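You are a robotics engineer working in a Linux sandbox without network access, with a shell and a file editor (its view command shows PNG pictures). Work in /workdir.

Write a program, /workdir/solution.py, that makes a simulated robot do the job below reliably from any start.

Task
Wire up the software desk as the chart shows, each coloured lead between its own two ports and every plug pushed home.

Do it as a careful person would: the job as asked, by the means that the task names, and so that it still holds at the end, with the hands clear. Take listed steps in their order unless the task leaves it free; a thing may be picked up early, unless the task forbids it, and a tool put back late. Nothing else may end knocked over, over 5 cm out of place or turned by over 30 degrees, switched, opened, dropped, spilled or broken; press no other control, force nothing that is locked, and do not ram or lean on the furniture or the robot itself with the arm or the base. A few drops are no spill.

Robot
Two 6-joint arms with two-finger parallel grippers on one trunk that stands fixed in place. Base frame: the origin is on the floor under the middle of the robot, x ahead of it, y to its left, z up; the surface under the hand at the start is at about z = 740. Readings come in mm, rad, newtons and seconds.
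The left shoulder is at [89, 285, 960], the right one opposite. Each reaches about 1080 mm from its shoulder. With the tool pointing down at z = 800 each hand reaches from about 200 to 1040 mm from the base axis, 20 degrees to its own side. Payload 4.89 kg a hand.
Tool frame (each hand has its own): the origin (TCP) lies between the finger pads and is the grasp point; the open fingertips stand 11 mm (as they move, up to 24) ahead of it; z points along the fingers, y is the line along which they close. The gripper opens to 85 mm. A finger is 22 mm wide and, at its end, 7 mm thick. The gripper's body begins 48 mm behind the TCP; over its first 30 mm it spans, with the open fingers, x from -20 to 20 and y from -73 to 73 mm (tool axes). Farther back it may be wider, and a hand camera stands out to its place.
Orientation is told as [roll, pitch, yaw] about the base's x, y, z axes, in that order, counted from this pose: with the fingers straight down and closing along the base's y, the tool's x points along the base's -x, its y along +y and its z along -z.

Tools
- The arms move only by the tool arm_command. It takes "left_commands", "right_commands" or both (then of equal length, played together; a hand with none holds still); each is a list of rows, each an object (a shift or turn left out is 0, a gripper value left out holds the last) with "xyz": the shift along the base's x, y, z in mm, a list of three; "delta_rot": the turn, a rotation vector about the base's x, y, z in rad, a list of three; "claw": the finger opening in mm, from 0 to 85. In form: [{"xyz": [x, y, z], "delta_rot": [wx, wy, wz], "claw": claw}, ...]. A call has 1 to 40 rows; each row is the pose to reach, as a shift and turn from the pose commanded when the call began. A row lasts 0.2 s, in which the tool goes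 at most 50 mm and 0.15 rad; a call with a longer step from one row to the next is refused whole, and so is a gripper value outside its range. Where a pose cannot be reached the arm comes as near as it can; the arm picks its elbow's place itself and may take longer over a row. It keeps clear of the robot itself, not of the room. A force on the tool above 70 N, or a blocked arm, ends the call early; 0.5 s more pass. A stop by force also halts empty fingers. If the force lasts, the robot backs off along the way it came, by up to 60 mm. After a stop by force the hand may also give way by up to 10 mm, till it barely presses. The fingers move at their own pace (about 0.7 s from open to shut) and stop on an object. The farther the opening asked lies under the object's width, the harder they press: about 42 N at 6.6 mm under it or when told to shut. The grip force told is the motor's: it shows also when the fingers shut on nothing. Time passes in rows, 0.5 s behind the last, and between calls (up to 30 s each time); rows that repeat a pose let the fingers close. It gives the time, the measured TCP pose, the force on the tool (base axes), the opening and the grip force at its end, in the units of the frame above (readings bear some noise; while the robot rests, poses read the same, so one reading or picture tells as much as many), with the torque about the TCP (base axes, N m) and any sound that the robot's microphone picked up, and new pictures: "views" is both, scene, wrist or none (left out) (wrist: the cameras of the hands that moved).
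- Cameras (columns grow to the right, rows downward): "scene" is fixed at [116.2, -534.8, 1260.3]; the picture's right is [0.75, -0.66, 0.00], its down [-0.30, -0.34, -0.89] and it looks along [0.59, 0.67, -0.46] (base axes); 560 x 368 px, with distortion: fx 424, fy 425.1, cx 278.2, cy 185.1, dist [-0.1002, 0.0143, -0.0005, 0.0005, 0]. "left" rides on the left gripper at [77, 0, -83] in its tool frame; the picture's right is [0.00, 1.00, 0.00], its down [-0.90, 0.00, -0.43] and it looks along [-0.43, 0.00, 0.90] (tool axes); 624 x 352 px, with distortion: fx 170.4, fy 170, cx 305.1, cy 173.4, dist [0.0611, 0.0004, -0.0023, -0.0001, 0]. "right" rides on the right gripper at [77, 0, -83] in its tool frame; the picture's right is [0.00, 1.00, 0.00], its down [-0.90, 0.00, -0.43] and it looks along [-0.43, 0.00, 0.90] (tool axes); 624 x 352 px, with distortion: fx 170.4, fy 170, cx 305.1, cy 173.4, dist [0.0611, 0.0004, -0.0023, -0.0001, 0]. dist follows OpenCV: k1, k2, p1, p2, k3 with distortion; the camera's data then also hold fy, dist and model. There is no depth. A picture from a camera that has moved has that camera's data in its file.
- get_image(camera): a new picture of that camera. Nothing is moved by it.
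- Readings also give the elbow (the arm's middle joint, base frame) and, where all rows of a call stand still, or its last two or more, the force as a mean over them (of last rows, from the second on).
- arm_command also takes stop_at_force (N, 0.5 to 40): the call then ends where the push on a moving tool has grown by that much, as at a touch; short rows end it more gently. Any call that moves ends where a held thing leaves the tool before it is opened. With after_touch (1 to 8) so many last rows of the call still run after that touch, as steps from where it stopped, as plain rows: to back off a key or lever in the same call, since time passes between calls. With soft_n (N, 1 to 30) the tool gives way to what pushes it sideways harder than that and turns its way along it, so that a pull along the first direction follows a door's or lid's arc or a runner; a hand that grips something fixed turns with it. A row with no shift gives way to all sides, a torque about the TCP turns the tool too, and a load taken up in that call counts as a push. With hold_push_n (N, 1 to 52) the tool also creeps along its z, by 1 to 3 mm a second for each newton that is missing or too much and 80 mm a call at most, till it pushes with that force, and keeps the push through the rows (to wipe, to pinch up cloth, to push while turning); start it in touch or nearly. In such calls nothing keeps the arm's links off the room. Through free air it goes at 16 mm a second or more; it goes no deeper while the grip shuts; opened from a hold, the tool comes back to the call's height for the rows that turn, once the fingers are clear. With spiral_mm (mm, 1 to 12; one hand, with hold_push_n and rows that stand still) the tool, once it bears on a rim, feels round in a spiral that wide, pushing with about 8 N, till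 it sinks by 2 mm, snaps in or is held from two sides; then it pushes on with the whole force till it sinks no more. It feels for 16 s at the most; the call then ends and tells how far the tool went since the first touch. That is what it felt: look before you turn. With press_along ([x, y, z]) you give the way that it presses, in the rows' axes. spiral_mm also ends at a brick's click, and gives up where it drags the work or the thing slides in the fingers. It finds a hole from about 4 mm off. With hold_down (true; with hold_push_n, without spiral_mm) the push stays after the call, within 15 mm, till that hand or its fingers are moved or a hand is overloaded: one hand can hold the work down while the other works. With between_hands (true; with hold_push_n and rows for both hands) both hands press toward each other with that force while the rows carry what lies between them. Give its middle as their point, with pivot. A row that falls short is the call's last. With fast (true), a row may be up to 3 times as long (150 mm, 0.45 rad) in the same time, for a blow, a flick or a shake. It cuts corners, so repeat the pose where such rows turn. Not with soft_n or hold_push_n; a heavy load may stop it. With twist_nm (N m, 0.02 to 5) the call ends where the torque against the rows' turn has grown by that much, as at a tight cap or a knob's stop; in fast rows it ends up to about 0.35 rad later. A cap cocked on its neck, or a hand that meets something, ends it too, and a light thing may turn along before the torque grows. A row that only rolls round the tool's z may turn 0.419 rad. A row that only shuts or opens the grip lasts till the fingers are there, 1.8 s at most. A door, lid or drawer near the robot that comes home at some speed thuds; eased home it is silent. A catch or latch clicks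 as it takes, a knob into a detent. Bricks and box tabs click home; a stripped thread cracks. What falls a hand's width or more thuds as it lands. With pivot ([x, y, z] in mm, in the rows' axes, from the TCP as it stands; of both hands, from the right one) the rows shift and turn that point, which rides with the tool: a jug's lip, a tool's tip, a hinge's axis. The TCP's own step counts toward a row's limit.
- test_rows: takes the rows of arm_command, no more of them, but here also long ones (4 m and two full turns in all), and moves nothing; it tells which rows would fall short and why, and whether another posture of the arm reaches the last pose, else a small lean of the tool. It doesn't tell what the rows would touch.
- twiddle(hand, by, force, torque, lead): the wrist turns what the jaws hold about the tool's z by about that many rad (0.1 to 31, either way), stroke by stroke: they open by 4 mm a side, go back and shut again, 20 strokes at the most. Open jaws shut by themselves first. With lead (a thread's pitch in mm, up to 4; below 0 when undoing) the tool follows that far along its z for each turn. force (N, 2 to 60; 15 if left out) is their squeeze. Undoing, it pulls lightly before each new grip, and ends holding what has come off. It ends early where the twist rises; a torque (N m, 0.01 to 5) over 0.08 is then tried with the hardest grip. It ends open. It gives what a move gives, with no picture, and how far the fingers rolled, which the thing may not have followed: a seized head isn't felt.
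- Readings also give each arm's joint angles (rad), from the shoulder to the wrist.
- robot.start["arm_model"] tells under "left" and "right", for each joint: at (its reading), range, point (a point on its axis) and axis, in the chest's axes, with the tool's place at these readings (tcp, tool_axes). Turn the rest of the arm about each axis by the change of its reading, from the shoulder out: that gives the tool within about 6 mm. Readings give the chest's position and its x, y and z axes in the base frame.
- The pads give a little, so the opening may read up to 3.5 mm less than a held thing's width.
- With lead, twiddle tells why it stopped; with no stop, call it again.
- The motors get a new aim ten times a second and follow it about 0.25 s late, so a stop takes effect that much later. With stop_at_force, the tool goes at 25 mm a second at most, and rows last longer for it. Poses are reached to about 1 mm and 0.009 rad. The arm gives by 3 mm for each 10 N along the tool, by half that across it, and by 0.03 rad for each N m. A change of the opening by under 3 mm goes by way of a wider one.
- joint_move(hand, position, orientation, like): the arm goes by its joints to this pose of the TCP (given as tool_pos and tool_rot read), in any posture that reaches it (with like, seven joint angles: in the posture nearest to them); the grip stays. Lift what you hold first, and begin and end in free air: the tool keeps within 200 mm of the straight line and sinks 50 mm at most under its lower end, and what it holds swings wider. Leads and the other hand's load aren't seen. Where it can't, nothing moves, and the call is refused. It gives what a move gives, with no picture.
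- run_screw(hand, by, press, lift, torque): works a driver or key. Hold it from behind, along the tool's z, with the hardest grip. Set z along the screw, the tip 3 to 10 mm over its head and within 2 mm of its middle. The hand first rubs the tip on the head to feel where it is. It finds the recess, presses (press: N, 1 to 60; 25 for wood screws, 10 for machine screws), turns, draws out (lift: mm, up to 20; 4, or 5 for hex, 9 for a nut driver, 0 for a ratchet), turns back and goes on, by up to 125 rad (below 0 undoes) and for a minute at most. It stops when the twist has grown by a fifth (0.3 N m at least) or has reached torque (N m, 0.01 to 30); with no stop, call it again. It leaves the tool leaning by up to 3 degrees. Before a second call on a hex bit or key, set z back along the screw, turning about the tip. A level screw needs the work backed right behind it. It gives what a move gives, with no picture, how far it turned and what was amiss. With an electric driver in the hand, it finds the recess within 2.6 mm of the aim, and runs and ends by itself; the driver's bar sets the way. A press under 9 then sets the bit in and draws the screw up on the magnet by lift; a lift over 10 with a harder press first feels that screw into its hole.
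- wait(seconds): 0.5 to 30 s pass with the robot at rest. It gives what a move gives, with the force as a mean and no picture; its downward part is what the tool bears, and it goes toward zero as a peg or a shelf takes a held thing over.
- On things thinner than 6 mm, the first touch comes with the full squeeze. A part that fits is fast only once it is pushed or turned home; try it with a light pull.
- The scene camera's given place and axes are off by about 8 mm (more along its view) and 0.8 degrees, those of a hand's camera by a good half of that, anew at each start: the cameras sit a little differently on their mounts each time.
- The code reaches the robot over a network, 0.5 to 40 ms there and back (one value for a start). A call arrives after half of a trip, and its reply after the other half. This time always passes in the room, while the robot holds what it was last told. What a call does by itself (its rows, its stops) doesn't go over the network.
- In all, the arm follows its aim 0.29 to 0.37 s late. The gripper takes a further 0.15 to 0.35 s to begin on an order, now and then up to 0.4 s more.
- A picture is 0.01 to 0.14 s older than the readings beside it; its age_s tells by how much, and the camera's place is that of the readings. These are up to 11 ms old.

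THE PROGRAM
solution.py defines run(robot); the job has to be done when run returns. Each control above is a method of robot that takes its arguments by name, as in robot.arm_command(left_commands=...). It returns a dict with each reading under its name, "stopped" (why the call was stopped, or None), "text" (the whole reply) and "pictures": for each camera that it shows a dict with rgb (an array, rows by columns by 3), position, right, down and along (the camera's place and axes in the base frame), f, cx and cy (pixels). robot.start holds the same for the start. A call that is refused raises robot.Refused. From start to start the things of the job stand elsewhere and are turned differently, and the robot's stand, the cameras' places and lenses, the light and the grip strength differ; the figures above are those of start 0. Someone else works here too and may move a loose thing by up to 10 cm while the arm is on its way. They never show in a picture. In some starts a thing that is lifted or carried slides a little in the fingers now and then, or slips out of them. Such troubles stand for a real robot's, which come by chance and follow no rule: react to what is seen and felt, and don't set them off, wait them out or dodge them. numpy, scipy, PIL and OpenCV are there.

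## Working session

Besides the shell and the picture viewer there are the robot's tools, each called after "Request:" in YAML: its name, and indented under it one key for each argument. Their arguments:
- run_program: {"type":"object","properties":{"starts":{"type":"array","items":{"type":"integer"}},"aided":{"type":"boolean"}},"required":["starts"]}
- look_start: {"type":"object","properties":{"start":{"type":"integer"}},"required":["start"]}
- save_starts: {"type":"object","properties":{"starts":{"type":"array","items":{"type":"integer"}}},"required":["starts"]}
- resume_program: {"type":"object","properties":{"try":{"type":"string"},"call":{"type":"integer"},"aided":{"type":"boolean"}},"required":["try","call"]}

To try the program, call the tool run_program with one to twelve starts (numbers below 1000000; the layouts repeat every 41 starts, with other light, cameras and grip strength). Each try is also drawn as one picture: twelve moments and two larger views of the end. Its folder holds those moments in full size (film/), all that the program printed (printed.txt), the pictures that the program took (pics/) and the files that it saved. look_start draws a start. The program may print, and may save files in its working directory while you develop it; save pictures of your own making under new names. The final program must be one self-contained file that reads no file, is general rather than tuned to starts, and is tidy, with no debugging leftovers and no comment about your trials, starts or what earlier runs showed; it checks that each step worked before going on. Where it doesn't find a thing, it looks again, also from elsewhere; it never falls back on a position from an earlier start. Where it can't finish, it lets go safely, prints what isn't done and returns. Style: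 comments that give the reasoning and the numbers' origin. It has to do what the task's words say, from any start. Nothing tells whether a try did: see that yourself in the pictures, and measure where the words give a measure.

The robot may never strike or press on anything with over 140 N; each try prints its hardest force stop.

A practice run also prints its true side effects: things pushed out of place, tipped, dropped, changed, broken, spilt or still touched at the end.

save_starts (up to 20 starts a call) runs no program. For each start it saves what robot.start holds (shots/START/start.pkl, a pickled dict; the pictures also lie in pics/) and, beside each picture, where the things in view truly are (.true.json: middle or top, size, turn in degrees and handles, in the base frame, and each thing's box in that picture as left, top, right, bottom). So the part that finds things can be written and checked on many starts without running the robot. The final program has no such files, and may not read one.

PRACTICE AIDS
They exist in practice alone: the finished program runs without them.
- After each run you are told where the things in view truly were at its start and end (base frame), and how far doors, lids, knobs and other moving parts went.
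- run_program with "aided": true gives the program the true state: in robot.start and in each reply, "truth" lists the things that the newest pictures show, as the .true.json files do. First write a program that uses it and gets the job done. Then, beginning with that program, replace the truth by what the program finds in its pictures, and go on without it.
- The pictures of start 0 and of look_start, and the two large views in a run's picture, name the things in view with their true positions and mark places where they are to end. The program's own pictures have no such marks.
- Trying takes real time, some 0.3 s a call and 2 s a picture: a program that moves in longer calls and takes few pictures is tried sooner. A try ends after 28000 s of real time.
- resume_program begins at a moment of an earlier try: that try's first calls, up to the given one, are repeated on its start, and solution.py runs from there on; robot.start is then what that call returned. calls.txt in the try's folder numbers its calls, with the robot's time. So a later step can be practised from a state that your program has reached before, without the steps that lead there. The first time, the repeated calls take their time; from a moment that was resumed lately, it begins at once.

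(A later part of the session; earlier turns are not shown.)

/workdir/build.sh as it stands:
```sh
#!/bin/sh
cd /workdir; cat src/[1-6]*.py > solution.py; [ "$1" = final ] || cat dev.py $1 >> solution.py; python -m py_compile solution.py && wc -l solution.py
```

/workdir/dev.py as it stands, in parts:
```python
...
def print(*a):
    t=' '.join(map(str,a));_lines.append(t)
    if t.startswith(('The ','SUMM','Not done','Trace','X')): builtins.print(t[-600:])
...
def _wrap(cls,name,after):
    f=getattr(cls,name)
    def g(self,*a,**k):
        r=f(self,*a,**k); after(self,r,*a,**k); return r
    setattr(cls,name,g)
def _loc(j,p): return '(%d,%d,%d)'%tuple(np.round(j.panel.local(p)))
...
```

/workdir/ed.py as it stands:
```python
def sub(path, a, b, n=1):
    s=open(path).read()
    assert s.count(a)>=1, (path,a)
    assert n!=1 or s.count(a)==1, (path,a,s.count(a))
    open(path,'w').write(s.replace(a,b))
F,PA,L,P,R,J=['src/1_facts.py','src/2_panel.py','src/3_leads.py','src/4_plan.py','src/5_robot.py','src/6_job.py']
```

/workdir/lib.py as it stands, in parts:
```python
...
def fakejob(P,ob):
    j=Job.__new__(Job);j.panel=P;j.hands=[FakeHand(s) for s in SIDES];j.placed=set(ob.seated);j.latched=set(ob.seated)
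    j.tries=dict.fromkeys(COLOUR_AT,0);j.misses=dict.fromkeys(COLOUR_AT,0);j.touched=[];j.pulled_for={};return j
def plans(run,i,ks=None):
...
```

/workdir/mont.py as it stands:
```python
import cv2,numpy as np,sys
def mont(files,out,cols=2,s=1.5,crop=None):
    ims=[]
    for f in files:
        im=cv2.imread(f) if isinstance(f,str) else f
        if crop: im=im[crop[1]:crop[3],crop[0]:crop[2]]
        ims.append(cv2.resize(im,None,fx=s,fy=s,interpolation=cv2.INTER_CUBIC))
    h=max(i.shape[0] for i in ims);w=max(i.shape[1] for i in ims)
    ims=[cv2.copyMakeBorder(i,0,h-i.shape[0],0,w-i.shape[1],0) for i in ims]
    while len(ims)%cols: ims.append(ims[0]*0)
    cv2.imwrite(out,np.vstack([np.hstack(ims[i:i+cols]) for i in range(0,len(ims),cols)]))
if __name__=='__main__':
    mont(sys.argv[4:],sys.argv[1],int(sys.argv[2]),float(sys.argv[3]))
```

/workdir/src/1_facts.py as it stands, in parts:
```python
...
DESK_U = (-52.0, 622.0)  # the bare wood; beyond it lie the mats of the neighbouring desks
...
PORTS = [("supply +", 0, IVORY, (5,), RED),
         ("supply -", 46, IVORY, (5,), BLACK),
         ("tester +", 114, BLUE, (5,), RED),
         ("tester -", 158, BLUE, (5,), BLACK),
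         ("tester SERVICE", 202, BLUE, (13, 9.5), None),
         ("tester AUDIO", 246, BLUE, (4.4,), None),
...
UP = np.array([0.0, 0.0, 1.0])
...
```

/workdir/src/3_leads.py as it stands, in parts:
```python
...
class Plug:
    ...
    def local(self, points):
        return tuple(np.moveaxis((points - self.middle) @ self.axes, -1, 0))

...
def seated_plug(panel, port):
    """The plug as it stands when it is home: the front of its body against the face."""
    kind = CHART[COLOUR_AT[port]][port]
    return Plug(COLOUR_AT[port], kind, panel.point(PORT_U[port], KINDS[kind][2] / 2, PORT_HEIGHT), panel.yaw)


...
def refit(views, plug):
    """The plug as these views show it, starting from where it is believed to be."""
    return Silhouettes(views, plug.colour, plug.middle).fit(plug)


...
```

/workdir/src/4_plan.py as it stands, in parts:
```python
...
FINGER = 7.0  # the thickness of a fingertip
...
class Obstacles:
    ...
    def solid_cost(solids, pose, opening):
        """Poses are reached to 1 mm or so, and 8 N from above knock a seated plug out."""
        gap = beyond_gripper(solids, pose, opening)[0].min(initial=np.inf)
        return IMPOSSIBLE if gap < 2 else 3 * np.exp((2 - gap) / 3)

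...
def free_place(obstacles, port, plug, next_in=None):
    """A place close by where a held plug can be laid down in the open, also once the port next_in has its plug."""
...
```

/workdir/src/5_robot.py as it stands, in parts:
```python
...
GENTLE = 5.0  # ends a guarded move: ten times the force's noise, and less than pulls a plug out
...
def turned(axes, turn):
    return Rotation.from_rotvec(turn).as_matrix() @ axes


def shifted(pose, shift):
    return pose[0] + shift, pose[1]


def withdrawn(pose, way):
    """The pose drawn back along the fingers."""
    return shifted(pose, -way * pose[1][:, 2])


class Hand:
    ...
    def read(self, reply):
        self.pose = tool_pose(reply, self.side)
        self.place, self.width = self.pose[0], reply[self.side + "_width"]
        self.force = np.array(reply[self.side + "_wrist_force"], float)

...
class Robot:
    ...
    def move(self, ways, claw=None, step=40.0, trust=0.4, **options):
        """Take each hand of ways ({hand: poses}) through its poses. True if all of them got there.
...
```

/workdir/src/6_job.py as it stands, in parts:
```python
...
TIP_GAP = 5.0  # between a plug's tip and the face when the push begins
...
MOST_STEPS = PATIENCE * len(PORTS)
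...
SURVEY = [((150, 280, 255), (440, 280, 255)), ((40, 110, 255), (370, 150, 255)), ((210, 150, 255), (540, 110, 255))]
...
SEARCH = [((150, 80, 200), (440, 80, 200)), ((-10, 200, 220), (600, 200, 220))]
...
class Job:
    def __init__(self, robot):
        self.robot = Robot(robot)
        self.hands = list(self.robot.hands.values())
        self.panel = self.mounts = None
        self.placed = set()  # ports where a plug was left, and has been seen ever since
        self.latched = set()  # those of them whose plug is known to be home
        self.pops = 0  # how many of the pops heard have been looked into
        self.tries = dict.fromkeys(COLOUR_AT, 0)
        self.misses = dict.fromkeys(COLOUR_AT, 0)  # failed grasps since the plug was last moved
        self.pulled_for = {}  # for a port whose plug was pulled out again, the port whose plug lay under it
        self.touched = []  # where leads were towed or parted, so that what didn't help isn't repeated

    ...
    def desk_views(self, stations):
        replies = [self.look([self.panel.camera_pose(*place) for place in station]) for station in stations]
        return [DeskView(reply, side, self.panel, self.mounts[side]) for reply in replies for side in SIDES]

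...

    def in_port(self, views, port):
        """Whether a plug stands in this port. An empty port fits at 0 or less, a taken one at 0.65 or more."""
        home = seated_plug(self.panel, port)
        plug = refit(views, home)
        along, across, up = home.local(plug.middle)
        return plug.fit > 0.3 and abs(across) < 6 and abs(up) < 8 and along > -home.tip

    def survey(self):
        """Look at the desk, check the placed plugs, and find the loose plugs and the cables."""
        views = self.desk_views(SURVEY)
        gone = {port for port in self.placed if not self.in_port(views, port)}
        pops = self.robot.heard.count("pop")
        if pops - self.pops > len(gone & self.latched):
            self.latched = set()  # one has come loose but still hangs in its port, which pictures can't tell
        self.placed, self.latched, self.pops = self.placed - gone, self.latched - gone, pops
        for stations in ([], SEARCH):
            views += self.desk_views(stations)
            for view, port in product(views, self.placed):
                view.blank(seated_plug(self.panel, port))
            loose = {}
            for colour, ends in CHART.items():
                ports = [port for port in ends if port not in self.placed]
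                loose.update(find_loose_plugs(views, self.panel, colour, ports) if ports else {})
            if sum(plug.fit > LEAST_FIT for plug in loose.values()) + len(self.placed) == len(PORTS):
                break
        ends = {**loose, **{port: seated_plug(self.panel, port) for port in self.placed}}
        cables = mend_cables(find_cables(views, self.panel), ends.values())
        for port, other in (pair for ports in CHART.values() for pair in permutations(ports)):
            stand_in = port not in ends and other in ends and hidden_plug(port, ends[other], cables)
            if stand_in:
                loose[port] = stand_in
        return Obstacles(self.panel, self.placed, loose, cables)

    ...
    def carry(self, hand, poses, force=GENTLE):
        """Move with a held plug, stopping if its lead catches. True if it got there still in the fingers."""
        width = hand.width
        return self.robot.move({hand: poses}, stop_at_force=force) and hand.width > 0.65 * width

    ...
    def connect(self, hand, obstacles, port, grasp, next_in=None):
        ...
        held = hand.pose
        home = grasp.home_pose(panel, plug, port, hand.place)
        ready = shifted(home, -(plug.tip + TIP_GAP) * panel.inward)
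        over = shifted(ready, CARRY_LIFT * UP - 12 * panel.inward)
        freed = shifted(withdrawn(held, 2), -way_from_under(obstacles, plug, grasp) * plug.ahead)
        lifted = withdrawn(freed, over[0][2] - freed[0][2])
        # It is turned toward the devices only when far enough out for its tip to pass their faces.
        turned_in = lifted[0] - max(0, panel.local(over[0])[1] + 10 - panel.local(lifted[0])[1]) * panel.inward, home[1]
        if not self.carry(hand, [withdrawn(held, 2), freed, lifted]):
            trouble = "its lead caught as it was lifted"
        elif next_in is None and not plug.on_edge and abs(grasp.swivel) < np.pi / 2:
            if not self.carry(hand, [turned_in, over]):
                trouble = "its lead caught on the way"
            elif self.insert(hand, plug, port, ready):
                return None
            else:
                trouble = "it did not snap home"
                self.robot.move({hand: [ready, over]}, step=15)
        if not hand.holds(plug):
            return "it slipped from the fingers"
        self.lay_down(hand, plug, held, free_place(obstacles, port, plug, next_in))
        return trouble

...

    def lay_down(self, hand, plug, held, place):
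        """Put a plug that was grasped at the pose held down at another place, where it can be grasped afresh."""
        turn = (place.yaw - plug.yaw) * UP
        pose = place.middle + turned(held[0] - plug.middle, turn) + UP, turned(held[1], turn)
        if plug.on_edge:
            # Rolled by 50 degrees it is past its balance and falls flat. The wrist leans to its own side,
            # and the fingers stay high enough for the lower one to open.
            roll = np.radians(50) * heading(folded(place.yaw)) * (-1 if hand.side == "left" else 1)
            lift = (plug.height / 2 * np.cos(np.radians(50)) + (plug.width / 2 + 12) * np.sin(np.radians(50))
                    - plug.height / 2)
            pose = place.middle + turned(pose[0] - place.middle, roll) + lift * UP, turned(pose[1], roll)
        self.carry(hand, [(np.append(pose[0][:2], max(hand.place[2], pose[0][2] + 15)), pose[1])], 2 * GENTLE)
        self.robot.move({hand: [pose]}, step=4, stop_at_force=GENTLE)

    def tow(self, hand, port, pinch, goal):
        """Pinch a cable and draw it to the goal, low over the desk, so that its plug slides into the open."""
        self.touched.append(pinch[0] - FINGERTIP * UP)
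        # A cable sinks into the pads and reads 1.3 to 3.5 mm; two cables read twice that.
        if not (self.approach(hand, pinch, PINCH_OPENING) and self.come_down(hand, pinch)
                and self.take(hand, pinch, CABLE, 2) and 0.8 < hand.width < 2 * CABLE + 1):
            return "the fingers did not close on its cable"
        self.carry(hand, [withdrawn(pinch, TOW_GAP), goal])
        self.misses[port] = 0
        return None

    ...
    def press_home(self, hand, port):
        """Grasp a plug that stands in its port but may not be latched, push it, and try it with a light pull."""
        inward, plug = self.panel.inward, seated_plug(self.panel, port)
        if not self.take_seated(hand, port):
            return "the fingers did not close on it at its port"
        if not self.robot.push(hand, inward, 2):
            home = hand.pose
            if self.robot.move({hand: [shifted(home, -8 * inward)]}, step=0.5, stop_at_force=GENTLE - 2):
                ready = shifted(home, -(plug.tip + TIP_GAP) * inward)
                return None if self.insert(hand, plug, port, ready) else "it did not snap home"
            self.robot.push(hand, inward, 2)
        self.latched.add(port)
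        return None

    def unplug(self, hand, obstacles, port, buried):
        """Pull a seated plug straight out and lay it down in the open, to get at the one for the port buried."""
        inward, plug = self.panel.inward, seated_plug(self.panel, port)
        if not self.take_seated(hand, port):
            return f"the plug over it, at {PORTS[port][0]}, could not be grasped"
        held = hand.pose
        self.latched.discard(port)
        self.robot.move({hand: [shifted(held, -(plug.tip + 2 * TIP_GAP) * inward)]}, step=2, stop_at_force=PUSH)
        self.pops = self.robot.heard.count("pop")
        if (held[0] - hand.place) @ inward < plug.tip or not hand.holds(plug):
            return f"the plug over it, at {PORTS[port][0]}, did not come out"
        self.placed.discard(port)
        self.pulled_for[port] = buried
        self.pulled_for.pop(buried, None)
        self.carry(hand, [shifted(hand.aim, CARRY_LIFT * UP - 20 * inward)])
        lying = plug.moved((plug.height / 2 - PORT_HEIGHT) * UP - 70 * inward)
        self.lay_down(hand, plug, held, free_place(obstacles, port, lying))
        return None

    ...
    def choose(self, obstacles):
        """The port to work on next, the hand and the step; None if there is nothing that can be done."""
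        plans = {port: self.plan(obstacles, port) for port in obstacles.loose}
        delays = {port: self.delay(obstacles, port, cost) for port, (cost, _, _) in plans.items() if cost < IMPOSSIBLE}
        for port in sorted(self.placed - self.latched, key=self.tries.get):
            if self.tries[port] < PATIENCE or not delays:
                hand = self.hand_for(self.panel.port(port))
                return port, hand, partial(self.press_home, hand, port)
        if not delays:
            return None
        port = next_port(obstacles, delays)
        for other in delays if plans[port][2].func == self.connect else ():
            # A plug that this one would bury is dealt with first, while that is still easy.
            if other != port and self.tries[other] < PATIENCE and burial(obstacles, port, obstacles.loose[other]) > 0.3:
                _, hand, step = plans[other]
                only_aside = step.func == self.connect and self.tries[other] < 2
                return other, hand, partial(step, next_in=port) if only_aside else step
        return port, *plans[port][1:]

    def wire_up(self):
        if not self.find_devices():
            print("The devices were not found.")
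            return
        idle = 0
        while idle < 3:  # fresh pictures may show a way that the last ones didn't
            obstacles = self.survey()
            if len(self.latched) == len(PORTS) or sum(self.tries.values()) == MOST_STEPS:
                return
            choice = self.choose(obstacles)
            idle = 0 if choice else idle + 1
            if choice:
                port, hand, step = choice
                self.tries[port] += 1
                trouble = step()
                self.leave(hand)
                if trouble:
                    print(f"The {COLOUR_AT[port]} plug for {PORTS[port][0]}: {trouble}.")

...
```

```bash
cd /workdir && cat > e5.py <<'E'
exec(open('ed.py').read())
a=open(J).read()
i=a.index('    def in_port(self');j=a.index('        for stations in ([], SEARCH)')
a=a[:i]+'''    def check_placed(self, views):
        """Forget the plugs that are no longer in their ports, and note those that were nudged askew."""
        gone, self.askew = set(), set()
        for port in self.placed:
            home = seated_plug(self.panel, port)
            plug = refit(views, home)
            along, across, up = home.local(plug.middle)
            # An empty port fits at 0 or less, a taken one at 0.65 or more and straight to about 2 degrees.
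            if plug.fit < 0.3 or abs(across) > 6 or abs(up) > 8 or along < -home.tip:
                gone.add(port)
            elif abs(plug.yaw - home.yaw) > np.radians(4) and port not in self.pressed:
                self.askew.add(port)
        pops = self.robot.heard.count("pop")
        if pops - self.pops > len(gone & self.latched):
            self.latched = set()  # one has come loose but still hangs in its port, which pictures can't tell
        self.placed, self.latched, self.pops = self.placed - gone, self.latched - gone, pops

    def survey(self):
        """Look at the desk, check the placed plugs, and find the loose plugs and the cables."""
        views = self.desk_views(SURVEY)
        self.check_placed(views)
'''+a[j:]
i=a.index('    def lay_down(self');j=a.index('    def tow(self')
a=a[:i]+'''    def lay_down(self, hand, obstacles, plug, held, place, roll=0.0):
        """Put a plug that was grasped at the pose held down at another place, where it can be grasped afresh.

        Rolled about its length, it is let go just high enough for the lower finger to open (by 13 mm), and
        the hand leans to the side that keeps it off the devices and over this desk.
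        """
        turn = (place.yaw - plug.yaw) * UP
        lift = 1 + plug.height / 2 * (np.cos(roll) - 1) + (plug.width / 2 + 13 + FINGER) * np.sin(roll)
        arm, axes = turned(held[0] - plug.middle, turn), turned(held[1], turn)
        poses = [(place.middle + lift * UP + turned(arm, lean), turned(axes, lean))
                 for lean in (roll * place.ahead, -roll * place.ahead)]
        pose = min(poses, key=lambda pose: obstacles.solid_cost(obstacles.fixed, pose, plug.width + 26)
                   + 0.01 * abs(self.panel.local(withdrawn(pose, 100)[0])[0] - np.mean(DESK_U)))
        above = np.append(pose[0][:2], max(hand.place[2], pose[0][2] + 15))
        self.carry(hand, [(above, axes), (above, pose[1])], 2 * GENTLE)
        self.robot.move({hand: [pose]}, step=4, stop_at_force=GENTLE)

'''+a[j:]
open(J,'w').write(a)
sub(J,'''        self.pops = 0  #''','''        self.askew, self.pressed = set(), set()  # those that want straightening, and those that have had it
        self.pops = 0  #''')
sub(J,'''        if not self.carry(hand, [withdrawn(held, 2), freed, lifted]):
''','''        roll = np.radians(50) * plug.on_edge  # past its balance, from where it falls flat
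        if not self.carry(hand, [withdrawn(held, 2), freed, lifted]):
''')
sub(J,'''                trouble = "it did not snap home"
                self.robot.move''','''                # Another plug may lie on top of it, held along unfelt. Such a stack topples at 27 degrees.
                trouble, roll = "it did not snap home", np.radians(35)
                self.robot.move''')
sub(J,'''self.lay_down(hand, plug, held, free_place(obstacles, port, plug, next_in))''','''self.lay_down(hand, obstacles, plug, held, free_place(obstacles, port, plug, next_in), roll)''')
sub(J,'''self.lay_down(hand, plug, held, free_place(obstacles, port, lying))''','''self.lay_down(hand, obstacles, plug, held, free_place(obstacles, port, lying))''')
sub(J,'''        """Grasp a plug that stands in its port but may not be latched, push it, and try it with a light pull."""
        inward, plug = self.panel.inward, seated_plug(self.panel, port)
''','''        """Grasp a plug that stands in its port askew or maybe unlatched, push it, and try it with a light pull."""
        inward, plug = self.panel.inward, seated_plug(self.panel, port)
        self.pressed.add(port)
''')
sub(J,'''                ready = shifted(home, -(plug.tip + TIP_GAP) * inward)
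                return None if''','''                self.latched.discard(port)
                ready = shifted(home, -(plug.tip + TIP_GAP) * inward)
                return None if''')
sub(J,'''        for port in sorted(self.placed - self.latched, key=self.tries.get):''','''        # Straightening comes last, when nothing will nudge the plug again.
        unsure = self.askew if len(self.latched) == len(PORTS) else self.placed - self.latched
        for port in sorted(unsure, key=self.tries.get):''')
sub(J,'''            if len(self.latched) == len(PORTS) or sum(self.tries.values()) == MOST_STEPS:
''','''            done = len(self.latched) == len(PORTS) and not self.askew
            if done or sum(self.tries.values()) == MOST_STEPS:
''')
E
python e5.py; sed -i 's/j.pulled_for={};/j.pulled_for={};j.askew=set();j.pressed=set();/' lib.py
cat > inj2.py <<'E'

# practice only: exercise the tipped lay-down and the final straightening
_ins=Job.insert
def _insert(j,hand,plug,port,ready):
    if not hasattr(j,'refuse'): j.refuse=set(np.random.default_rng(int(abs(j.panel.pose[1])*1000)).choice(12,2,replace=False).tolist())
    if port in j.refuse:
        j.refuse.discard(port); print('  INJ refuse',port); return False
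    return _ins(j,hand,plug,port,ready)
Job.insert=_insert
_cp=Job.check_placed
def _check(j,views):
    _cp(j,views)
    if j.askew: print('  askew',j.askew)
    if len(j.latched)==12:
        if not hasattr(j,'extra'): j.extra=set(np.random.default_rng(int(abs(j.panel.pose[0])*1000)).choice(12,2,replace=False).tolist())
        j.askew|=j.extra-j.pressed
Job.check_placed=_check
_wrap(Job,'lay_down',lambda j,r,h,o,p,held,place,roll=0:print('    laid #%d'%j.robot.robot.n,_loc(j,h.place),np.degrees(j.robot.reply[h.side+'_tool_rot']).round(),'roll %d'%np.degrees(roll)))
E
./build.sh final; awk 'length>120{print FILENAME":"FNR": "length}' src/*.py; ./build.sh inj2.py
```

```text
1641 solution.py
1718 solution.py
```

Request:
run_program:
  starts: [83,84,86,87,88,90,91,92,93,96,100,101]
  aided: true

```text
start 83: the program ran to its end; ended at 1203 s after 315 calls; force stops 0; side effects: none; picture: runs/021_start83/film.png
truly, at the start (base frame, mm): red patch lead middle [679.0, 123.0, 743.0]; red banana plug middle [805.0, 117.0, 745.0], turned -103.0 degrees; red banana plug middle [795.0, 74.0, 745.0], turned -103.0 degrees; black patch lead middle [680.0, 311.0, 743.0]; black banana plug middle [803.0, 286.0, 745.0], turned -111.0 degrees; black banana plug middle [787.0, 245.0, 745.0], turned -111.0 degrees; blue patch lead middle [578.0, -79.0, 744.0]; blue network plug middle [689.0, -27.0, 745.0], turned -75.0 degrees; blue network plug middle [702.0, -69.0, 746.0], turned -77.0 degrees; green patch lead middle [608.0, 38.0, 742.0]; green audio plug middle [731.0, 54.0, 744.0], turned -93.0 degrees; green audio plug middle [729.0, 11.0, 744.0], turned -93.0 degrees; yellow patch lead middle [563.0, -220.0, 742.0]; yellow barrel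 plug middle [685.0, -233.0, 745.0], turned -106.0 degrees; yellow usb plug middle [672.0, -275.0, 744.0], turned -106.0 degrees; white patch lead middle [681.0, -116.0, 742.0]
truly, at the end (base frame, mm): red patch lead middle [702.0, 231.0, 757.0]; red banana plug middle [822.0, 287.0, 772.0], turned -90.0 degrees; red banana plug middle [822.0, 173.0, 772.0], turned -90.0 degrees; black patch lead middle [702.0, 186.0, 757.0]; black banana plug middle [822.0, 241.0, 772.0], turned -90.0 degrees; black banana plug middle [822.0, 129.0, 772.0], turned -90.0 degrees; blue patch lead middle [714.0, -22.0, 759.0]; blue network plug middle [823.0, 85.0, 772.0], turned -90.0 degrees; blue network plug middle [823.0, -130.0, 772.0], turned -90.0 degrees; green patch lead middle [703.0, 9.0, 755.0]; green audio plug middle [823.0, 41.0, 772.0], turned -90.0 degrees; green audio plug middle [823.0, -21.0, 772.0], turned -90.0 degrees; yellow patch lead middle [710.0, -152.0, 757.0]; yellow barrel plug middle [821.0, -65.0, 772.0], turned -90.0 degrees; yellow usb plug middle [820.0, -243.0, 772.0], turned -90.0 degrees; white patch lead middle [705.0, -235.0, 756.0]
The white plug for flasher POWER: it did not snap home.
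The green plug for speaker LINE: something was in the fingers' way.
The green plug for speaker LINE: something was in the fingers' way.
The green plug for tester AUDIO: it did not snap home.
SUMMARY seated 12 tries {3: 3, 5: 3, 6: 4, 9: 2} tows 1 pops 0 clock 1202 real 2033 cpu 294

start 84: the program ran to its end; ended at 1378 s after 360 calls; force stops 0; side effects: none; picture: runs/021_start84/film.png
truly, at the start (base frame, mm): red patch lead middle [676.0, 90.0, 743.0]; red banana plug middle [789.0, 145.0, 745.0], turned -74.0 degrees; red banana plug middle [801.0, 102.0, 745.0], turned -74.0 degrees; black patch lead middle [577.0, 163.0, 743.0]; black banana plug middle [680.0, 235.0, 745.0], turned -65.0 degrees; black banana plug middle [699.0, 195.0, 745.0], turned -65.0 degrees; blue patch lead middle [658.0, -65.0, 745.0]; blue network plug middle [781.0, -84.0, 745.0], turned -107.0 degrees; blue network plug middle [766.0, -126.0, 745.0], turned -109.0 degrees; green patch lead middle [621.0, -9.0, 744.0]; green audio plug middle [735.0, 39.0, 745.0], turned -77.0 degrees; green audio plug middle [744.0, -4.0, 745.0], turned -81.0 degrees; yellow patch lead middle [575.0, -338.0, 742.0]; yellow barrel plug middle [689.0, -294.0, 745.0], turned -79.0 degrees; yellow usb plug middle [696.0, -337.0, 744.0], turned -79.0 degrees; white patch lead middle [548.0, -44.0, 744.0]
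truly, at the end (base frame, mm): red patch lead middle [705.0, 161.0, 756.0]; red banana plug middle [822.0, 237.0, 772.0], turned -90.0 degrees; red banana plug middle [822.0, 123.0, 772.0], turned -90.0 degrees; black patch lead middle [703.0, 141.0, 757.0]; black banana plug middle [822.0, 191.0, 772.0], turned -90.0 degrees; black banana plug middle [822.0, 79.0, 772.0], turned -90.0 degrees; blue patch lead middle [759.0, -113.0, 771.0]; blue network plug middle [823.0, 35.0, 772.0], turned -89.0 degrees; blue network plug middle [823.0, -180.0, 772.0], turned -90.0 degrees; green patch lead middle [756.0, -111.0, 770.0]; green audio plug middle [823.0, -9.0, 772.0], turned -89.0 degrees; green audio plug middle [823.0, -71.0, 772.0], turned -90.0 degrees; yellow patch lead middle [717.0, -219.0, 755.0]; yellow barrel plug middle [821.0, -115.0, 772.0], turned -90.0 degrees; yellow usb plug middle [820.0, -293.0, 772.0], turned -90.0 degrees; white patch lead middle [715.0, -256.0, 761.0]
The blue plug for flasher SERVICE: it did not snap home.
The yellow plug for speaker 5V: it did not snap home.
SUMMARY seated 12 tries {4: 2, 8: 2, 6: 2, 7: 3, 10: 2, 9: 4} tows 4 pops 0 clock 1378 real 2325 cpu 349

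start 86: the program ran to its end; ended at 1116 s after 285 calls; force stops 0; side effects: none; picture: runs/021_start86/film.png
truly, at the start (base frame, mm): red patch lead middle [544.0, 23.0, 743.0]; red banana plug middle [654.0, 84.0, 745.0], turned -71.0 degrees; red banana plug middle [668.0, 42.0, 745.0], turned -71.0 degrees; black patch lead middle [521.0, 186.0, 743.0]; black banana plug middle [646.0, 186.0, 745.0], turned -100.0 degrees; black banana plug middle [639.0, 143.0, 745.0], turned -100.0 degrees; blue patch lead middle [555.0, -200.0, 743.0]; blue network plug middle [666.0, -145.0, 745.0], turned -70.0 degrees; blue network plug middle [677.0, -187.0, 745.0], turned -77.0 degrees; green patch lead middle [588.0, -76.0, 742.0]; green audio plug middle [700.0, -21.0, 744.0], turned -74.0 degrees; green audio plug middle [712.0, -63.0, 744.0], turned -74.0 degrees; yellow patch lead middle [580.0, -318.0, 742.0]; yellow barrel plug middle [704.0, -319.0, 745.0], turned -124.0 degrees; yellow usb plug middle [679.0, -355.0, 744.0], turned -124.0 degrees; white patch lead middle [497.0, -282.0, 742.0]
truly, at the end (base frame, mm): red patch lead middle [653.0, 132.0, 754.0]; red banana plug middle [772.0, 187.0, 772.0], turned -90.0 degrees; red banana plug middle [772.0, 73.0, 772.0], turned -90.0 degrees; black patch lead middle [652.0, 83.0, 757.0]; black banana plug middle [772.0, 141.0, 772.0], turned -90.0 degrees; black banana plug middle [772.0, 29.0, 772.0], turned -90.0 degrees; blue patch lead middle [665.0, -122.0, 759.0]; blue network plug middle [773.0, -15.0, 772.0], turned -90.0 degrees; blue network plug middle [773.0, -230.0, 772.0], turned -90.0 degrees; green patch lead middle [653.0, -92.0, 756.0]; green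 audio plug middle [774.0, -59.0, 772.0], turned -90.0 degrees; green audio plug middle [774.0, -121.0, 772.0], turned -90.0 degrees; yellow patch lead middle [669.0, -283.0, 759.0]; yellow barrel plug middle [771.0, -165.0, 772.0], turned -89.0 degrees; yellow usb plug middle [771.0, -343.0, 772.0], turned -90.0 degrees; white patch lead middle [656.0, -325.0, 758.0]
The black plug for tester -: it did not snap home.
The yellow plug for speaker 5V: it did not snap home.
SUMMARY seated 12 tries {1: 2, 3: 2, 7: 2, 11: 2} tows 0 pops 0 clock 1115 real 2019 cpu 306

start 87: the program ran to its end; ended at 1141 s after 308 calls; force stops 0; side effects: none; picture: runs/021_start87/film.png
truly, at the start (base frame, mm): red patch lead middle [606.0, 215.0, 744.0]; red banana plug middle [723.0, 255.0, 745.0], turned -79.0 degrees; red banana plug middle [733.0, 221.0, 745.0], turned -80.0 degrees; black patch lead middle [601.0, 269.0, 743.0]; black banana plug middle [696.0, 352.0, 745.0], turned -59.0 degrees; black banana plug middle [719.0, 313.0, 745.0], turned -63.0 degrees; blue patch lead middle [636.0, 21.0, 743.0]; blue network plug middle [759.0, 31.0, 745.0], turned -96.0 degrees; blue network plug middle [755.0, -13.0, 745.0], turned -96.0 degrees; green patch lead middle [631.0, 158.0, 744.0]; green audio plug middle [755.0, 133.0, 744.0], turned -106.0 degrees; green audio plug middle [735.0, 95.0, 744.0], turned -115.0 degrees; yellow patch lead middle [690.0, -123.0, 742.0]; yellow barrel plug middle [808.0, -156.0, 745.0], turned -115.0 degrees; yellow usb plug middle [787.0, -195.0, 744.0], turned -116.0 degrees; white patch lead middle [665.0, -84.0, 744.0]
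truly, at the end (base frame, mm): red patch lead middle [705.0, 261.0, 756.0]; red banana plug middle [822.0, 337.0, 772.0], turned -90.0 degrees; red banana plug middle [822.0, 223.0, 772.0], turned -90.0 degrees; black patch lead middle [702.0, 240.0, 757.0]; black banana plug middle [822.0, 291.0, 772.0], turned -89.0 degrees; black banana plug middle [822.0, 179.0, 772.0], turned -90.0 degrees; blue patch lead middle [715.0, 27.0, 758.0]; blue network plug middle [823.0, 135.0, 772.0], turned -90.0 degrees; blue network plug middle [823.0, -80.0, 772.0], turned -90.0 degrees; green patch lead middle [704.0, 53.0, 755.0]; green audio plug middle [824.0, 91.0, 772.0], turned -90.0 degrees; green audio plug middle [823.0, 29.0, 772.0], turned -90.0 degrees; yellow patch lead middle [712.0, -120.0, 757.0]; yellow barrel plug middle [821.0, -15.0, 772.0], turned -90.0 degrees; yellow usb plug middle [821.0, -193.0, 772.0], turned -90.0 degrees; white patch lead middle [708.0, -167.0, 755.0]
The white plug for flasher POWER: it did not snap home.
The red plug for supply +: it did not snap home.
The white plug for flasher POWER: it slipped from the fingers.
The white plug for flasher POWER: the fingers did not close on it at its port.
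SUMMARY seated 12 tries {0: 2, 4: 2, 8: 2, 10: 2, 9: 4} tows 0 pops 0 clock 1141 real 1942 cpu 256

start 88: the program ran to its end; ended at 1171 s after 293 calls; force stops 0; side effects: none; picture: runs/021_start88/film.png
truly, at the start (base frame, mm): red patch lead middle [652.0, 73.0, 743.0]; red banana plug middle [773.0, 40.0, 745.0], turned -115.0 degrees; red banana plug middle [755.0, 0.0, 745.0], turned -115.0 degrees; black patch lead middle [613.0, 214.0, 743.0]; black banana plug middle [738.0, 202.0, 745.0], turned -105.0 degrees; black banana plug middle [726.0, 160.0, 745.0], turned -105.0 degrees; blue patch lead middle [582.0, -193.0, 743.0]; blue network plug middle [698.0, -144.0, 745.0], turned -76.0 degrees; blue network plug middle [702.0, -180.0, 745.0], turned -76.0 degrees; green patch lead middle [649.0, -123.0, 742.0]; green audio plug middle [748.0, -56.0, 744.0], turned -57.0 degrees; green audio plug middle [772.0, -93.0, 744.0], turned -57.0 degrees; yellow patch lead middle [661.0, -379.0, 742.0]; yellow barrel plug middle [780.0, -352.0, 745.0], turned -88.0 degrees; yellow usb plug middle [781.0, -396.0, 744.0], turned -88.0 degrees; white patch lead middle [618.0, -245.0, 744.0]
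truly, at the end (base frame, mm): red patch lead middle [702.0, 132.0, 757.0]; red banana plug middle [822.0, 187.0, 772.0], turned -90.0 degrees; red banana plug middle [822.0, 73.0, 772.0], turned -90.0 degrees; black patch lead middle [702.0, 83.0, 756.0]; black banana plug middle [822.0, 141.0, 772.0], turned -90.0 degrees; black banana plug middle [822.0, 29.0, 772.0], turned -90.0 degrees; blue patch lead middle [714.0, -122.0, 759.0]; blue network plug middle [823.0, -15.0, 772.0], turned -90.0 degrees; blue network plug middle [823.0, -230.0, 772.0], turned -90.0 degrees; green patch lead middle [706.0, -70.0, 756.0]; green audio plug middle [824.0, -59.0, 772.0], turned -90.0 degrees; green audio plug middle [824.0, -121.0, 772.0], turned -90.0 degrees; yellow patch lead middle [714.0, -273.0, 758.0]; yellow barrel plug middle [821.0, -165.0, 772.0], turned -90.0 degrees; yellow usb plug middle [821.0, -343.0, 772.0], turned -90.0 degrees; white patch lead middle [707.0, -320.0, 757.0]
The red plug for supply +: it did not snap home.
The blue plug for flasher SERVICE: it did not snap home.
SUMMARY seated 12 tries {0: 3, 8: 2, 9: 3} tows 1 pops 0 clock 1171 real 2023 cpu 310

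start 90: the program ran to its end; ended at 1333 s after 337 calls; force stops 0; side effects: none; picture: runs/021_start90/film.png
truly, at the start (base frame, mm): red patch lead middle [634.0, 240.0, 743.0]; red banana plug middle [759.0, 244.0, 745.0], turned -99.0 degrees; red banana plug middle [753.0, 200.0, 745.0], turned -99.0 degrees; black patch lead middle [633.0, 346.0, 743.0]; black banana plug middle [748.0, 395.0, 745.0], turned -77.0 degrees; black banana plug middle [758.0, 352.0, 745.0], turned -77.0 degrees; blue patch lead middle [682.0, 99.0, 743.0]; blue network plug middle [799.0, 57.0, 745.0], turned -121.0 degrees; blue network plug middle [776.0, 20.0, 745.0], turned -121.0 degrees; green patch lead middle [677.0, 175.0, 742.0]; green audio plug middle [801.0, 164.0, 744.0], turned -104.0 degrees; green audio plug middle [790.0, 121.0, 744.0], turned -106.0 degrees; yellow patch lead middle [681.0, -188.0, 742.0]; yellow barrel plug middle [797.0, -151.0, 745.0], turned -83.0 degrees; yellow usb plug middle [802.0, -194.0, 744.0], turned -83.0 degrees; white patch lead middle [699.0, -73.0, 742.0]
truly, at the end (base frame, mm): red patch lead middle [752.0, 333.0, 757.0]; red banana plug middle [872.0, 387.0, 772.0], turned -90.0 degrees; red banana plug middle [872.0, 273.0, 772.0], turned -89.0 degrees; black patch lead middle [752.0, 281.0, 756.0]; black banana plug middle [872.0, 341.0, 772.0], turned -89.0 degrees; black banana plug middle [872.0, 229.0, 772.0], turned -90.0 degrees; blue patch lead middle [765.0, 88.0, 759.0]; blue network plug middle [873.0, 185.0, 772.0], turned -90.0 degrees; blue network plug middle [873.0, -30.0, 772.0], turned -90.0 degrees; green patch lead middle [753.0, 106.0, 755.0]; green audio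 plug middle [874.0, 141.0, 772.0], turned -90.0 degrees; green audio plug middle [873.0, 79.0, 772.0], turned -90.0 degrees; yellow patch lead middle [759.0, -53.0, 759.0]; yellow barrel plug middle [871.0, 35.0, 772.0], turned -90.0 degrees; yellow usb plug middle [870.0, -143.0, 772.0], turned -91.0 degrees; white patch lead middle [755.0, -132.0, 757.0]
The red plug for tester +: it did not snap home.
The yellow plug for hub 1: it did not snap home.
SUMMARY seated 12 tries {2: 3, 4: 3, 8: 2, 5: 2, 7: 2, 10: 2, 9: 2} tows 1 pops 1 clock 1333 real 2299 cpu 323

start 91: the program ran to its end; ended at 1357 s after 342 calls; force stops 0; side effects: none; picture: runs/021_start91/film.png
truly, at the start (base frame, mm): red patch lead middle [593.0, 115.0, 743.0]; red banana plug middle [698.0, 184.0, 745.0], turned -67.0 degrees; red banana plug middle [715.0, 144.0, 745.0], turned -67.0 degrees; black patch lead middle [516.0, 262.0, 743.0]; black banana plug middle [641.0, 262.0, 745.0], turned -100.0 degrees; black banana plug middle [633.0, 219.0, 745.0], turned -100.0 degrees; blue patch lead middle [573.0, -7.0, 744.0]; blue network plug middle [694.0, -34.0, 745.0], turned -114.0 degrees; blue network plug middle [676.0, -75.0, 746.0], turned -111.0 degrees; green patch lead middle [615.0, -14.0, 743.0]; green audio plug middle [707.0, 68.0, 744.0], turned -61.0 degrees; green audio plug middle [732.0, 29.0, 744.0], turned -59.0 degrees; yellow patch lead middle [640.0, -304.0, 742.0]; yellow barrel plug middle [761.0, -291.0, 745.0], turned -94.0 degrees; yellow usb plug middle [757.0, -335.0, 744.0], turned -94.0 degrees; white patch lead middle [520.0, -144.0, 742.0]
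truly, at the end (base frame, mm): red patch lead middle [654.0, 218.0, 757.0]; red banana plug middle [772.0, 287.0, 772.0], turned -90.0 degrees; red banana plug middle [773.0, 173.0, 772.0], turned -90.0 degrees; black patch lead middle [654.0, 196.0, 756.0]; black banana plug middle [772.0, 241.0, 772.0], turned -90.0 degrees; black banana plug middle [772.0, 129.0, 772.0], turned -90.0 degrees; blue patch lead middle [665.0, -21.0, 758.0]; blue network plug middle [773.0, 85.0, 772.0], turned -90.0 degrees; blue network plug middle [773.0, -130.0, 772.0], turned -90.0 degrees; green patch lead middle [654.0, 6.0, 755.0]; green audio plug middle [774.0, 41.0, 772.0], turned -90.0 degrees; green audio plug middle [773.0, -21.0, 772.0], turned -90.0 degrees; yellow patch lead middle [660.0, -155.0, 756.0]; yellow barrel plug middle [771.0, -65.0, 772.0], turned -90.0 degrees; yellow usb plug middle [770.0, -243.0, 771.0], turned -90.0 degrees; white patch lead middle [655.0, -232.0, 757.0]
The green plug for speaker LINE: it did not snap home.
The yellow plug for hub 1: it slipped from the fingers.
The white plug for hub 2: it did not snap home.
SUMMARY seated 12 tries {2: 4, 4: 2, 8: 2, 6: 2, 10: 2, 9: 2, 11: 2} tows 3 pops 0 clock 1357 real 2395 cpu 405

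start 92: the program ran to its end; ended at 1190 s after 309 calls; force stops 0; side effects: none; picture: runs/021_start92/film.png
truly, at the start (base frame, mm): red patch lead middle [630.0, 190.0, 743.0]; red banana plug middle [754.0, 171.0, 745.0], turned -109.0 degrees; red banana plug middle [740.0, 129.0, 745.0], turned -109.0 degrees; black patch lead middle [656.0, 272.0, 743.0]; black banana plug middle [780.0, 288.0, 745.0], turned -93.0 degrees; black banana plug middle [778.0, 244.0, 745.0], turned -93.0 degrees; blue patch lead middle [627.0, -44.0, 743.0]; blue network plug middle [748.0, -19.0, 745.0], turned -89.0 degrees; blue network plug middle [749.0, -64.0, 745.0], turned -89.0 degrees; green patch lead middle [585.0, 49.0, 742.0]; green audio plug middle [703.0, 87.0, 744.0], turned -82.0 degrees; green audio plug middle [709.0, 43.0, 744.0], turned -82.0 degrees; yellow patch lead middle [668.0, -236.0, 742.0]; yellow barrel plug middle [789.0, -220.0, 745.0], turned -94.0 degrees; yellow usb plug middle [786.0, -264.0, 744.0], turned -93.0 degrees; white patch lead middle [623.0, -239.0, 744.0]
truly, at the end (base frame, mm): red patch lead middle [703.0, 221.0, 758.0]; red banana plug middle [822.0, 287.0, 772.0], turned -90.0 degrees; red banana plug middle [822.0, 173.0, 772.0], turned -90.0 degrees; black patch lead middle [705.0, 202.0, 756.0]; black banana plug middle [822.0, 241.0, 772.0], turned -90.0 degrees; black banana plug middle [822.0, 129.0, 772.0], turned -90.0 degrees; blue patch lead middle [715.0, -23.0, 756.0]; blue network plug middle [823.0, 85.0, 772.0], turned -90.0 degrees; blue network plug middle [822.0, -130.0, 772.0], turned -90.0 degrees; green patch lead middle [703.0, 5.0, 757.0]; green audio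 plug middle [824.0, 41.0, 772.0], turned -90.0 degrees; green audio plug middle [824.0, -21.0, 772.0], turned -90.0 degrees; yellow patch lead middle [719.0, -182.0, 759.0]; yellow barrel plug middle [821.0, -65.0, 772.0], turned -90.0 degrees; yellow usb plug middle [821.0, -243.0, 772.0], turned -90.0 degrees; white patch lead middle [706.0, -228.0, 758.0]
The yellow plug for speaker 5V: it did not snap home.
The green plug for speaker LINE: it did not snap home.
SUMMARY seated 12 tries {2: 2, 3: 2, 6: 2, 7: 2, 11: 2} tows 1 pops 0 clock 1189 real 2116 cpu 352

start 93: the program ran to its end; ended at 1138 s after 296 calls; force stops 0; side effects: none; picture: runs/021_start93/film.png
truly, at the start (base frame, mm): red patch lead middle [661.0, 257.0, 743.0]; red banana plug middle [788.0, 253.0, 745.0], turned -103.0 degrees; red banana plug middle [775.0, 211.0, 745.0], turned -98.0 degrees; black patch lead middle [597.0, 271.0, 744.0]; black banana plug middle [697.0, 348.0, 745.0], turned -65.0 degrees; black banana plug middle [715.0, 308.0, 745.0], turned -62.0 degrees; blue patch lead middle [642.0, -47.0, 745.0]; blue network plug middle [758.0, -15.0, 745.0], turned -77.0 degrees; blue network plug middle [767.0, -58.0, 745.0], turned -77.0 degrees; green patch lead middle [629.0, 132.0, 742.0]; green audio plug middle [752.0, 149.0, 744.0], turned -93.0 degrees; green audio plug middle [750.0, 105.0, 744.0], turned -93.0 degrees; yellow patch lead middle [677.0, -186.0, 742.0]; yellow barrel plug middle [776.0, -115.0, 745.0], turned -65.0 degrees; yellow usb plug middle [794.0, -156.0, 744.0], turned -65.0 degrees; white patch lead middle [579.0, -39.0, 742.0]
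truly, at the end (base frame, mm): red patch lead middle [703.0, 280.0, 755.0]; red banana plug middle [822.0, 337.0, 772.0], turned -90.0 degrees; red banana plug middle [822.0, 223.0, 772.0], turned -90.0 degrees; black patch lead middle [725.0, 206.0, 761.0]; black banana plug middle [823.0, 291.0, 772.0], turned -90.0 degrees; black banana plug middle [822.0, 179.0, 772.0], turned -90.0 degrees; blue patch lead middle [715.0, 32.0, 759.0]; blue network plug middle [823.0, 135.0, 772.0], turned -90.0 degrees; blue network plug middle [823.0, -80.0, 772.0], turned -90.0 degrees; green patch lead middle [703.0, 57.0, 756.0]; green audio plug middle [823.0, 91.0, 772.0], turned -90.0 degrees; green audio plug middle [823.0, 29.0, 772.0], turned -90.0 degrees; yellow patch lead middle [709.0, -104.0, 758.0]; yellow barrel plug middle [821.0, -15.0, 772.0], turned -90.0 degrees; yellow usb plug middle [820.0, -193.0, 772.0], turned -90.0 degrees; white patch lead middle [705.0, -186.0, 756.0]
The yellow plug for hub 1: it did not snap home.
The white plug for flasher POWER: it did not snap home.
SUMMARY seated 12 tries {1: 2, 3: 3, 8: 2, 10: 2, 9: 2} tows 2 pops 0 clock 1137 real 2086 cpu 303

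start 96: the program ran to its end; ended at 1030 s after 250 calls; force stops 0; side effects: none; picture: runs/021_start96/film.png
truly, at the start (base frame, mm): red patch lead middle [682.0, 61.0, 743.0]; red banana plug middle [779.0, 139.0, 745.0], turned -64.0 degrees; red banana plug middle [801.0, 101.0, 745.0], turned -61.0 degrees; black patch lead middle [673.0, 232.0, 743.0]; black banana plug middle [798.0, 244.0, 745.0], turned -95.0 degrees; black banana plug middle [794.0, 200.0, 745.0], turned -95.0 degrees; blue patch lead middle [586.0, -70.0, 743.0]; blue network plug middle [684.0, 5.0, 745.0], turned -63.0 degrees; blue network plug middle [704.0, -34.0, 745.0], turned -63.0 degrees; green patch lead middle [669.0, 81.0, 745.0]; green audio plug middle [787.0, 43.0, 745.0], turned -118.0 degrees; green audio plug middle [768.0, 4.0, 745.0], turned -116.0 degrees; yellow patch lead middle [683.0, -201.0, 742.0]; yellow barrel plug middle [801.0, -231.0, 745.0], turned -115.0 degrees; yellow usb plug middle [782.0, -271.0, 744.0], turned -115.0 degrees; white patch lead middle [678.0, -68.0, 746.0]
truly, at the end (base frame, mm): red patch lead middle [702.0, 282.0, 757.0]; red banana plug middle [822.0, 337.0, 772.0], turned -90.0 degrees; red banana plug middle [822.0, 223.0, 772.0], turned -90.0 degrees; black patch lead middle [702.0, 236.0, 757.0]; black banana plug middle [822.0, 291.0, 772.0], turned -90.0 degrees; black banana plug middle [822.0, 179.0, 772.0], turned -90.0 degrees; blue patch lead middle [714.0, 27.0, 760.0]; blue network plug middle [823.0, 135.0, 772.0], turned -90.0 degrees; blue network plug middle [823.0, -80.0, 772.0], turned -90.0 degrees; green patch lead middle [703.0, 63.0, 756.0]; green audio plug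 middle [824.0, 91.0, 772.0], turned -90.0 degrees; green audio plug middle [823.0, 29.0, 772.0], turned -90.0 degrees; yellow patch lead middle [710.0, -104.0, 756.0]; yellow barrel plug middle [821.0, -15.0, 772.0], turned -90.0 degrees; yellow usb plug middle [820.0, -193.0, 772.0], turned -90.0 degrees; white patch lead middle [712.0, -171.0, 763.0]
The blue plug for tester SERVICE: it did not snap home.
The white plug for flasher POWER: it did not snap home.
SUMMARY seated 12 tries {2: 2, 4: 2, 7: 2, 9: 2} tows 0 pops 0 clock 1030 real 1942 cpu 278

start 100: the program ran to its end; ended at 1562 s after 425 calls; force stops 0; side effects: none; picture: runs/021_start100/film.png
truly, at the start (base frame, mm): red patch lead middle [648.0, 203.0, 743.0]; red banana plug middle [771.0, 172.0, 745.0], turned -110.0 degrees; red banana plug middle [751.0, 133.0, 745.0], turned -115.0 degrees; black patch lead middle [599.0, 259.0, 743.0]; black banana plug middle [721.0, 297.0, 745.0], turned -82.0 degrees; black banana plug middle [721.0, 259.0, 745.0], turned -79.0 degrees; blue patch lead middle [582.0, -84.0, 743.0]; blue network plug middle [687.0, -18.0, 745.0], turned -68.0 degrees; blue network plug middle [703.0, -59.0, 745.0], turned -68.0 degrees; green patch lead middle [659.0, 42.0, 742.0]; green audio plug middle [779.0, 74.0, 744.0], turned -85.0 degrees; green audio plug middle [783.0, 30.0, 744.0], turned -85.0 degrees; yellow patch lead middle [696.0, -210.0, 743.0]; yellow barrel plug middle [811.0, -161.0, 745.0], turned -91.0 degrees; yellow usb plug middle [810.0, -205.0, 744.0], turned -91.0 degrees; white patch lead middle [629.0, -230.0, 742.0]
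truly, at the end (base frame, mm): red patch lead middle [720.0, 201.0, 762.0]; red banana plug middle [822.0, 287.0, 772.0], turned -90.0 degrees; red banana plug middle [822.0, 173.0, 772.0], turned 90.0 degrees; black patch lead middle [702.0, 178.0, 758.0]; black banana plug middle [822.0, 241.0, 772.0], turned -90.0 degrees; black banana plug middle [822.0, 129.0, 772.0], turned -90.0 degrees; blue patch lead middle [715.0, -23.0, 758.0]; blue network plug middle [823.0, 85.0, 772.0], turned -90.0 degrees; blue network plug middle [823.0, -130.0, 772.0], turned -90.0 degrees; green patch lead middle [706.0, -12.0, 754.0]; green audio plug middle [823.0, 41.0, 772.0], turned -89.0 degrees; green audio plug middle [823.0, -21.0, 772.0], turned -89.0 degrees; yellow patch lead middle [718.0, -182.0, 760.0]; yellow barrel plug middle [821.0, -65.0, 772.0], turned -90.0 degrees; yellow usb plug middle [820.0, -243.0, 772.0], turned -90.0 degrees; white patch lead middle [706.0, -224.0, 756.0]
The yellow plug for speaker 5V: it did not snap home.
The blue plug for tester SERVICE: it did not snap home.
SUMMARY seated 12 tries {0: 2, 2: 2, 3: 6, 4: 2, 8: 2, 7: 2, 9: 3} tows 5 pops 1 clock 1561 real 2600 cpu 415

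start 101: the program ran to its end; ended at 1059 s after 275 calls; force stops 0; side effects: none; picture: runs/021_start101/film.png
truly, at the start (base frame, mm): red patch lead middle [623.0, 155.0, 743.0]; red banana plug middle [739.0, 106.0, 745.0], turned -123.0 degrees; red banana plug middle [715.0, 69.0, 745.0], turned -123.0 degrees; black patch lead middle [588.0, 246.0, 743.0]; black banana plug middle [714.0, 238.0, 745.0], turned -104.0 degrees; black banana plug middle [703.0, 195.0, 745.0], turned -104.0 degrees; blue patch lead middle [543.0, -96.0, 743.0]; blue network plug middle [667.0, -98.0, 745.0], turned -101.0 degrees; blue network plug middle [658.0, -141.0, 745.0], turned -101.0 degrees; green patch lead middle [600.0, 6.0, 742.0]; green audio plug middle [723.0, -5.0, 744.0], turned -106.0 degrees; green audio plug middle [711.0, -48.0, 744.0], turned -106.0 degrees; yellow patch lead middle [507.0, -347.0, 742.0]; yellow barrel plug middle [622.0, -308.0, 745.0], turned -82.0 degrees; yellow usb plug middle [628.0, -352.0, 744.0], turned -82.0 degrees; white patch lead middle [633.0, -259.0, 742.0]
truly, at the end (base frame, mm): red patch lead middle [655.0, 163.0, 756.0]; red banana plug middle [772.0, 237.0, 772.0], turned -90.0 degrees; red banana plug middle [772.0, 123.0, 772.0], turned -90.0 degrees; black patch lead middle [653.0, 144.0, 758.0]; black banana plug middle [772.0, 191.0, 772.0], turned -90.0 degrees; black banana plug middle [772.0, 79.0, 772.0], turned -90.0 degrees; blue patch lead middle [665.0, -72.0, 759.0]; blue network plug middle [773.0, 35.0, 772.0], turned -90.0 degrees; blue network plug middle [773.0, -180.0, 772.0], turned -90.0 degrees; green patch lead middle [653.0, -42.0, 756.0]; green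 audio plug middle [773.0, -9.0, 772.0], turned -90.0 degrees; green audio plug middle [773.0, -71.0, 772.0], turned -90.0 degrees; yellow patch lead middle [661.0, -212.0, 758.0]; yellow barrel plug middle [771.0, -115.0, 772.0], turned -90.0 degrees; yellow usb plug middle [770.0, -293.0, 772.0], turned -90.0 degrees; white patch lead middle [667.0, -245.0, 758.0]
The white plug for hub 2: it did not snap home.
The black plug for supply -: it did not snap home.
SUMMARY seated 12 tries {1: 4, 11: 3} tows 0 pops 0 clock 1059 real 1857 cpu 258
```

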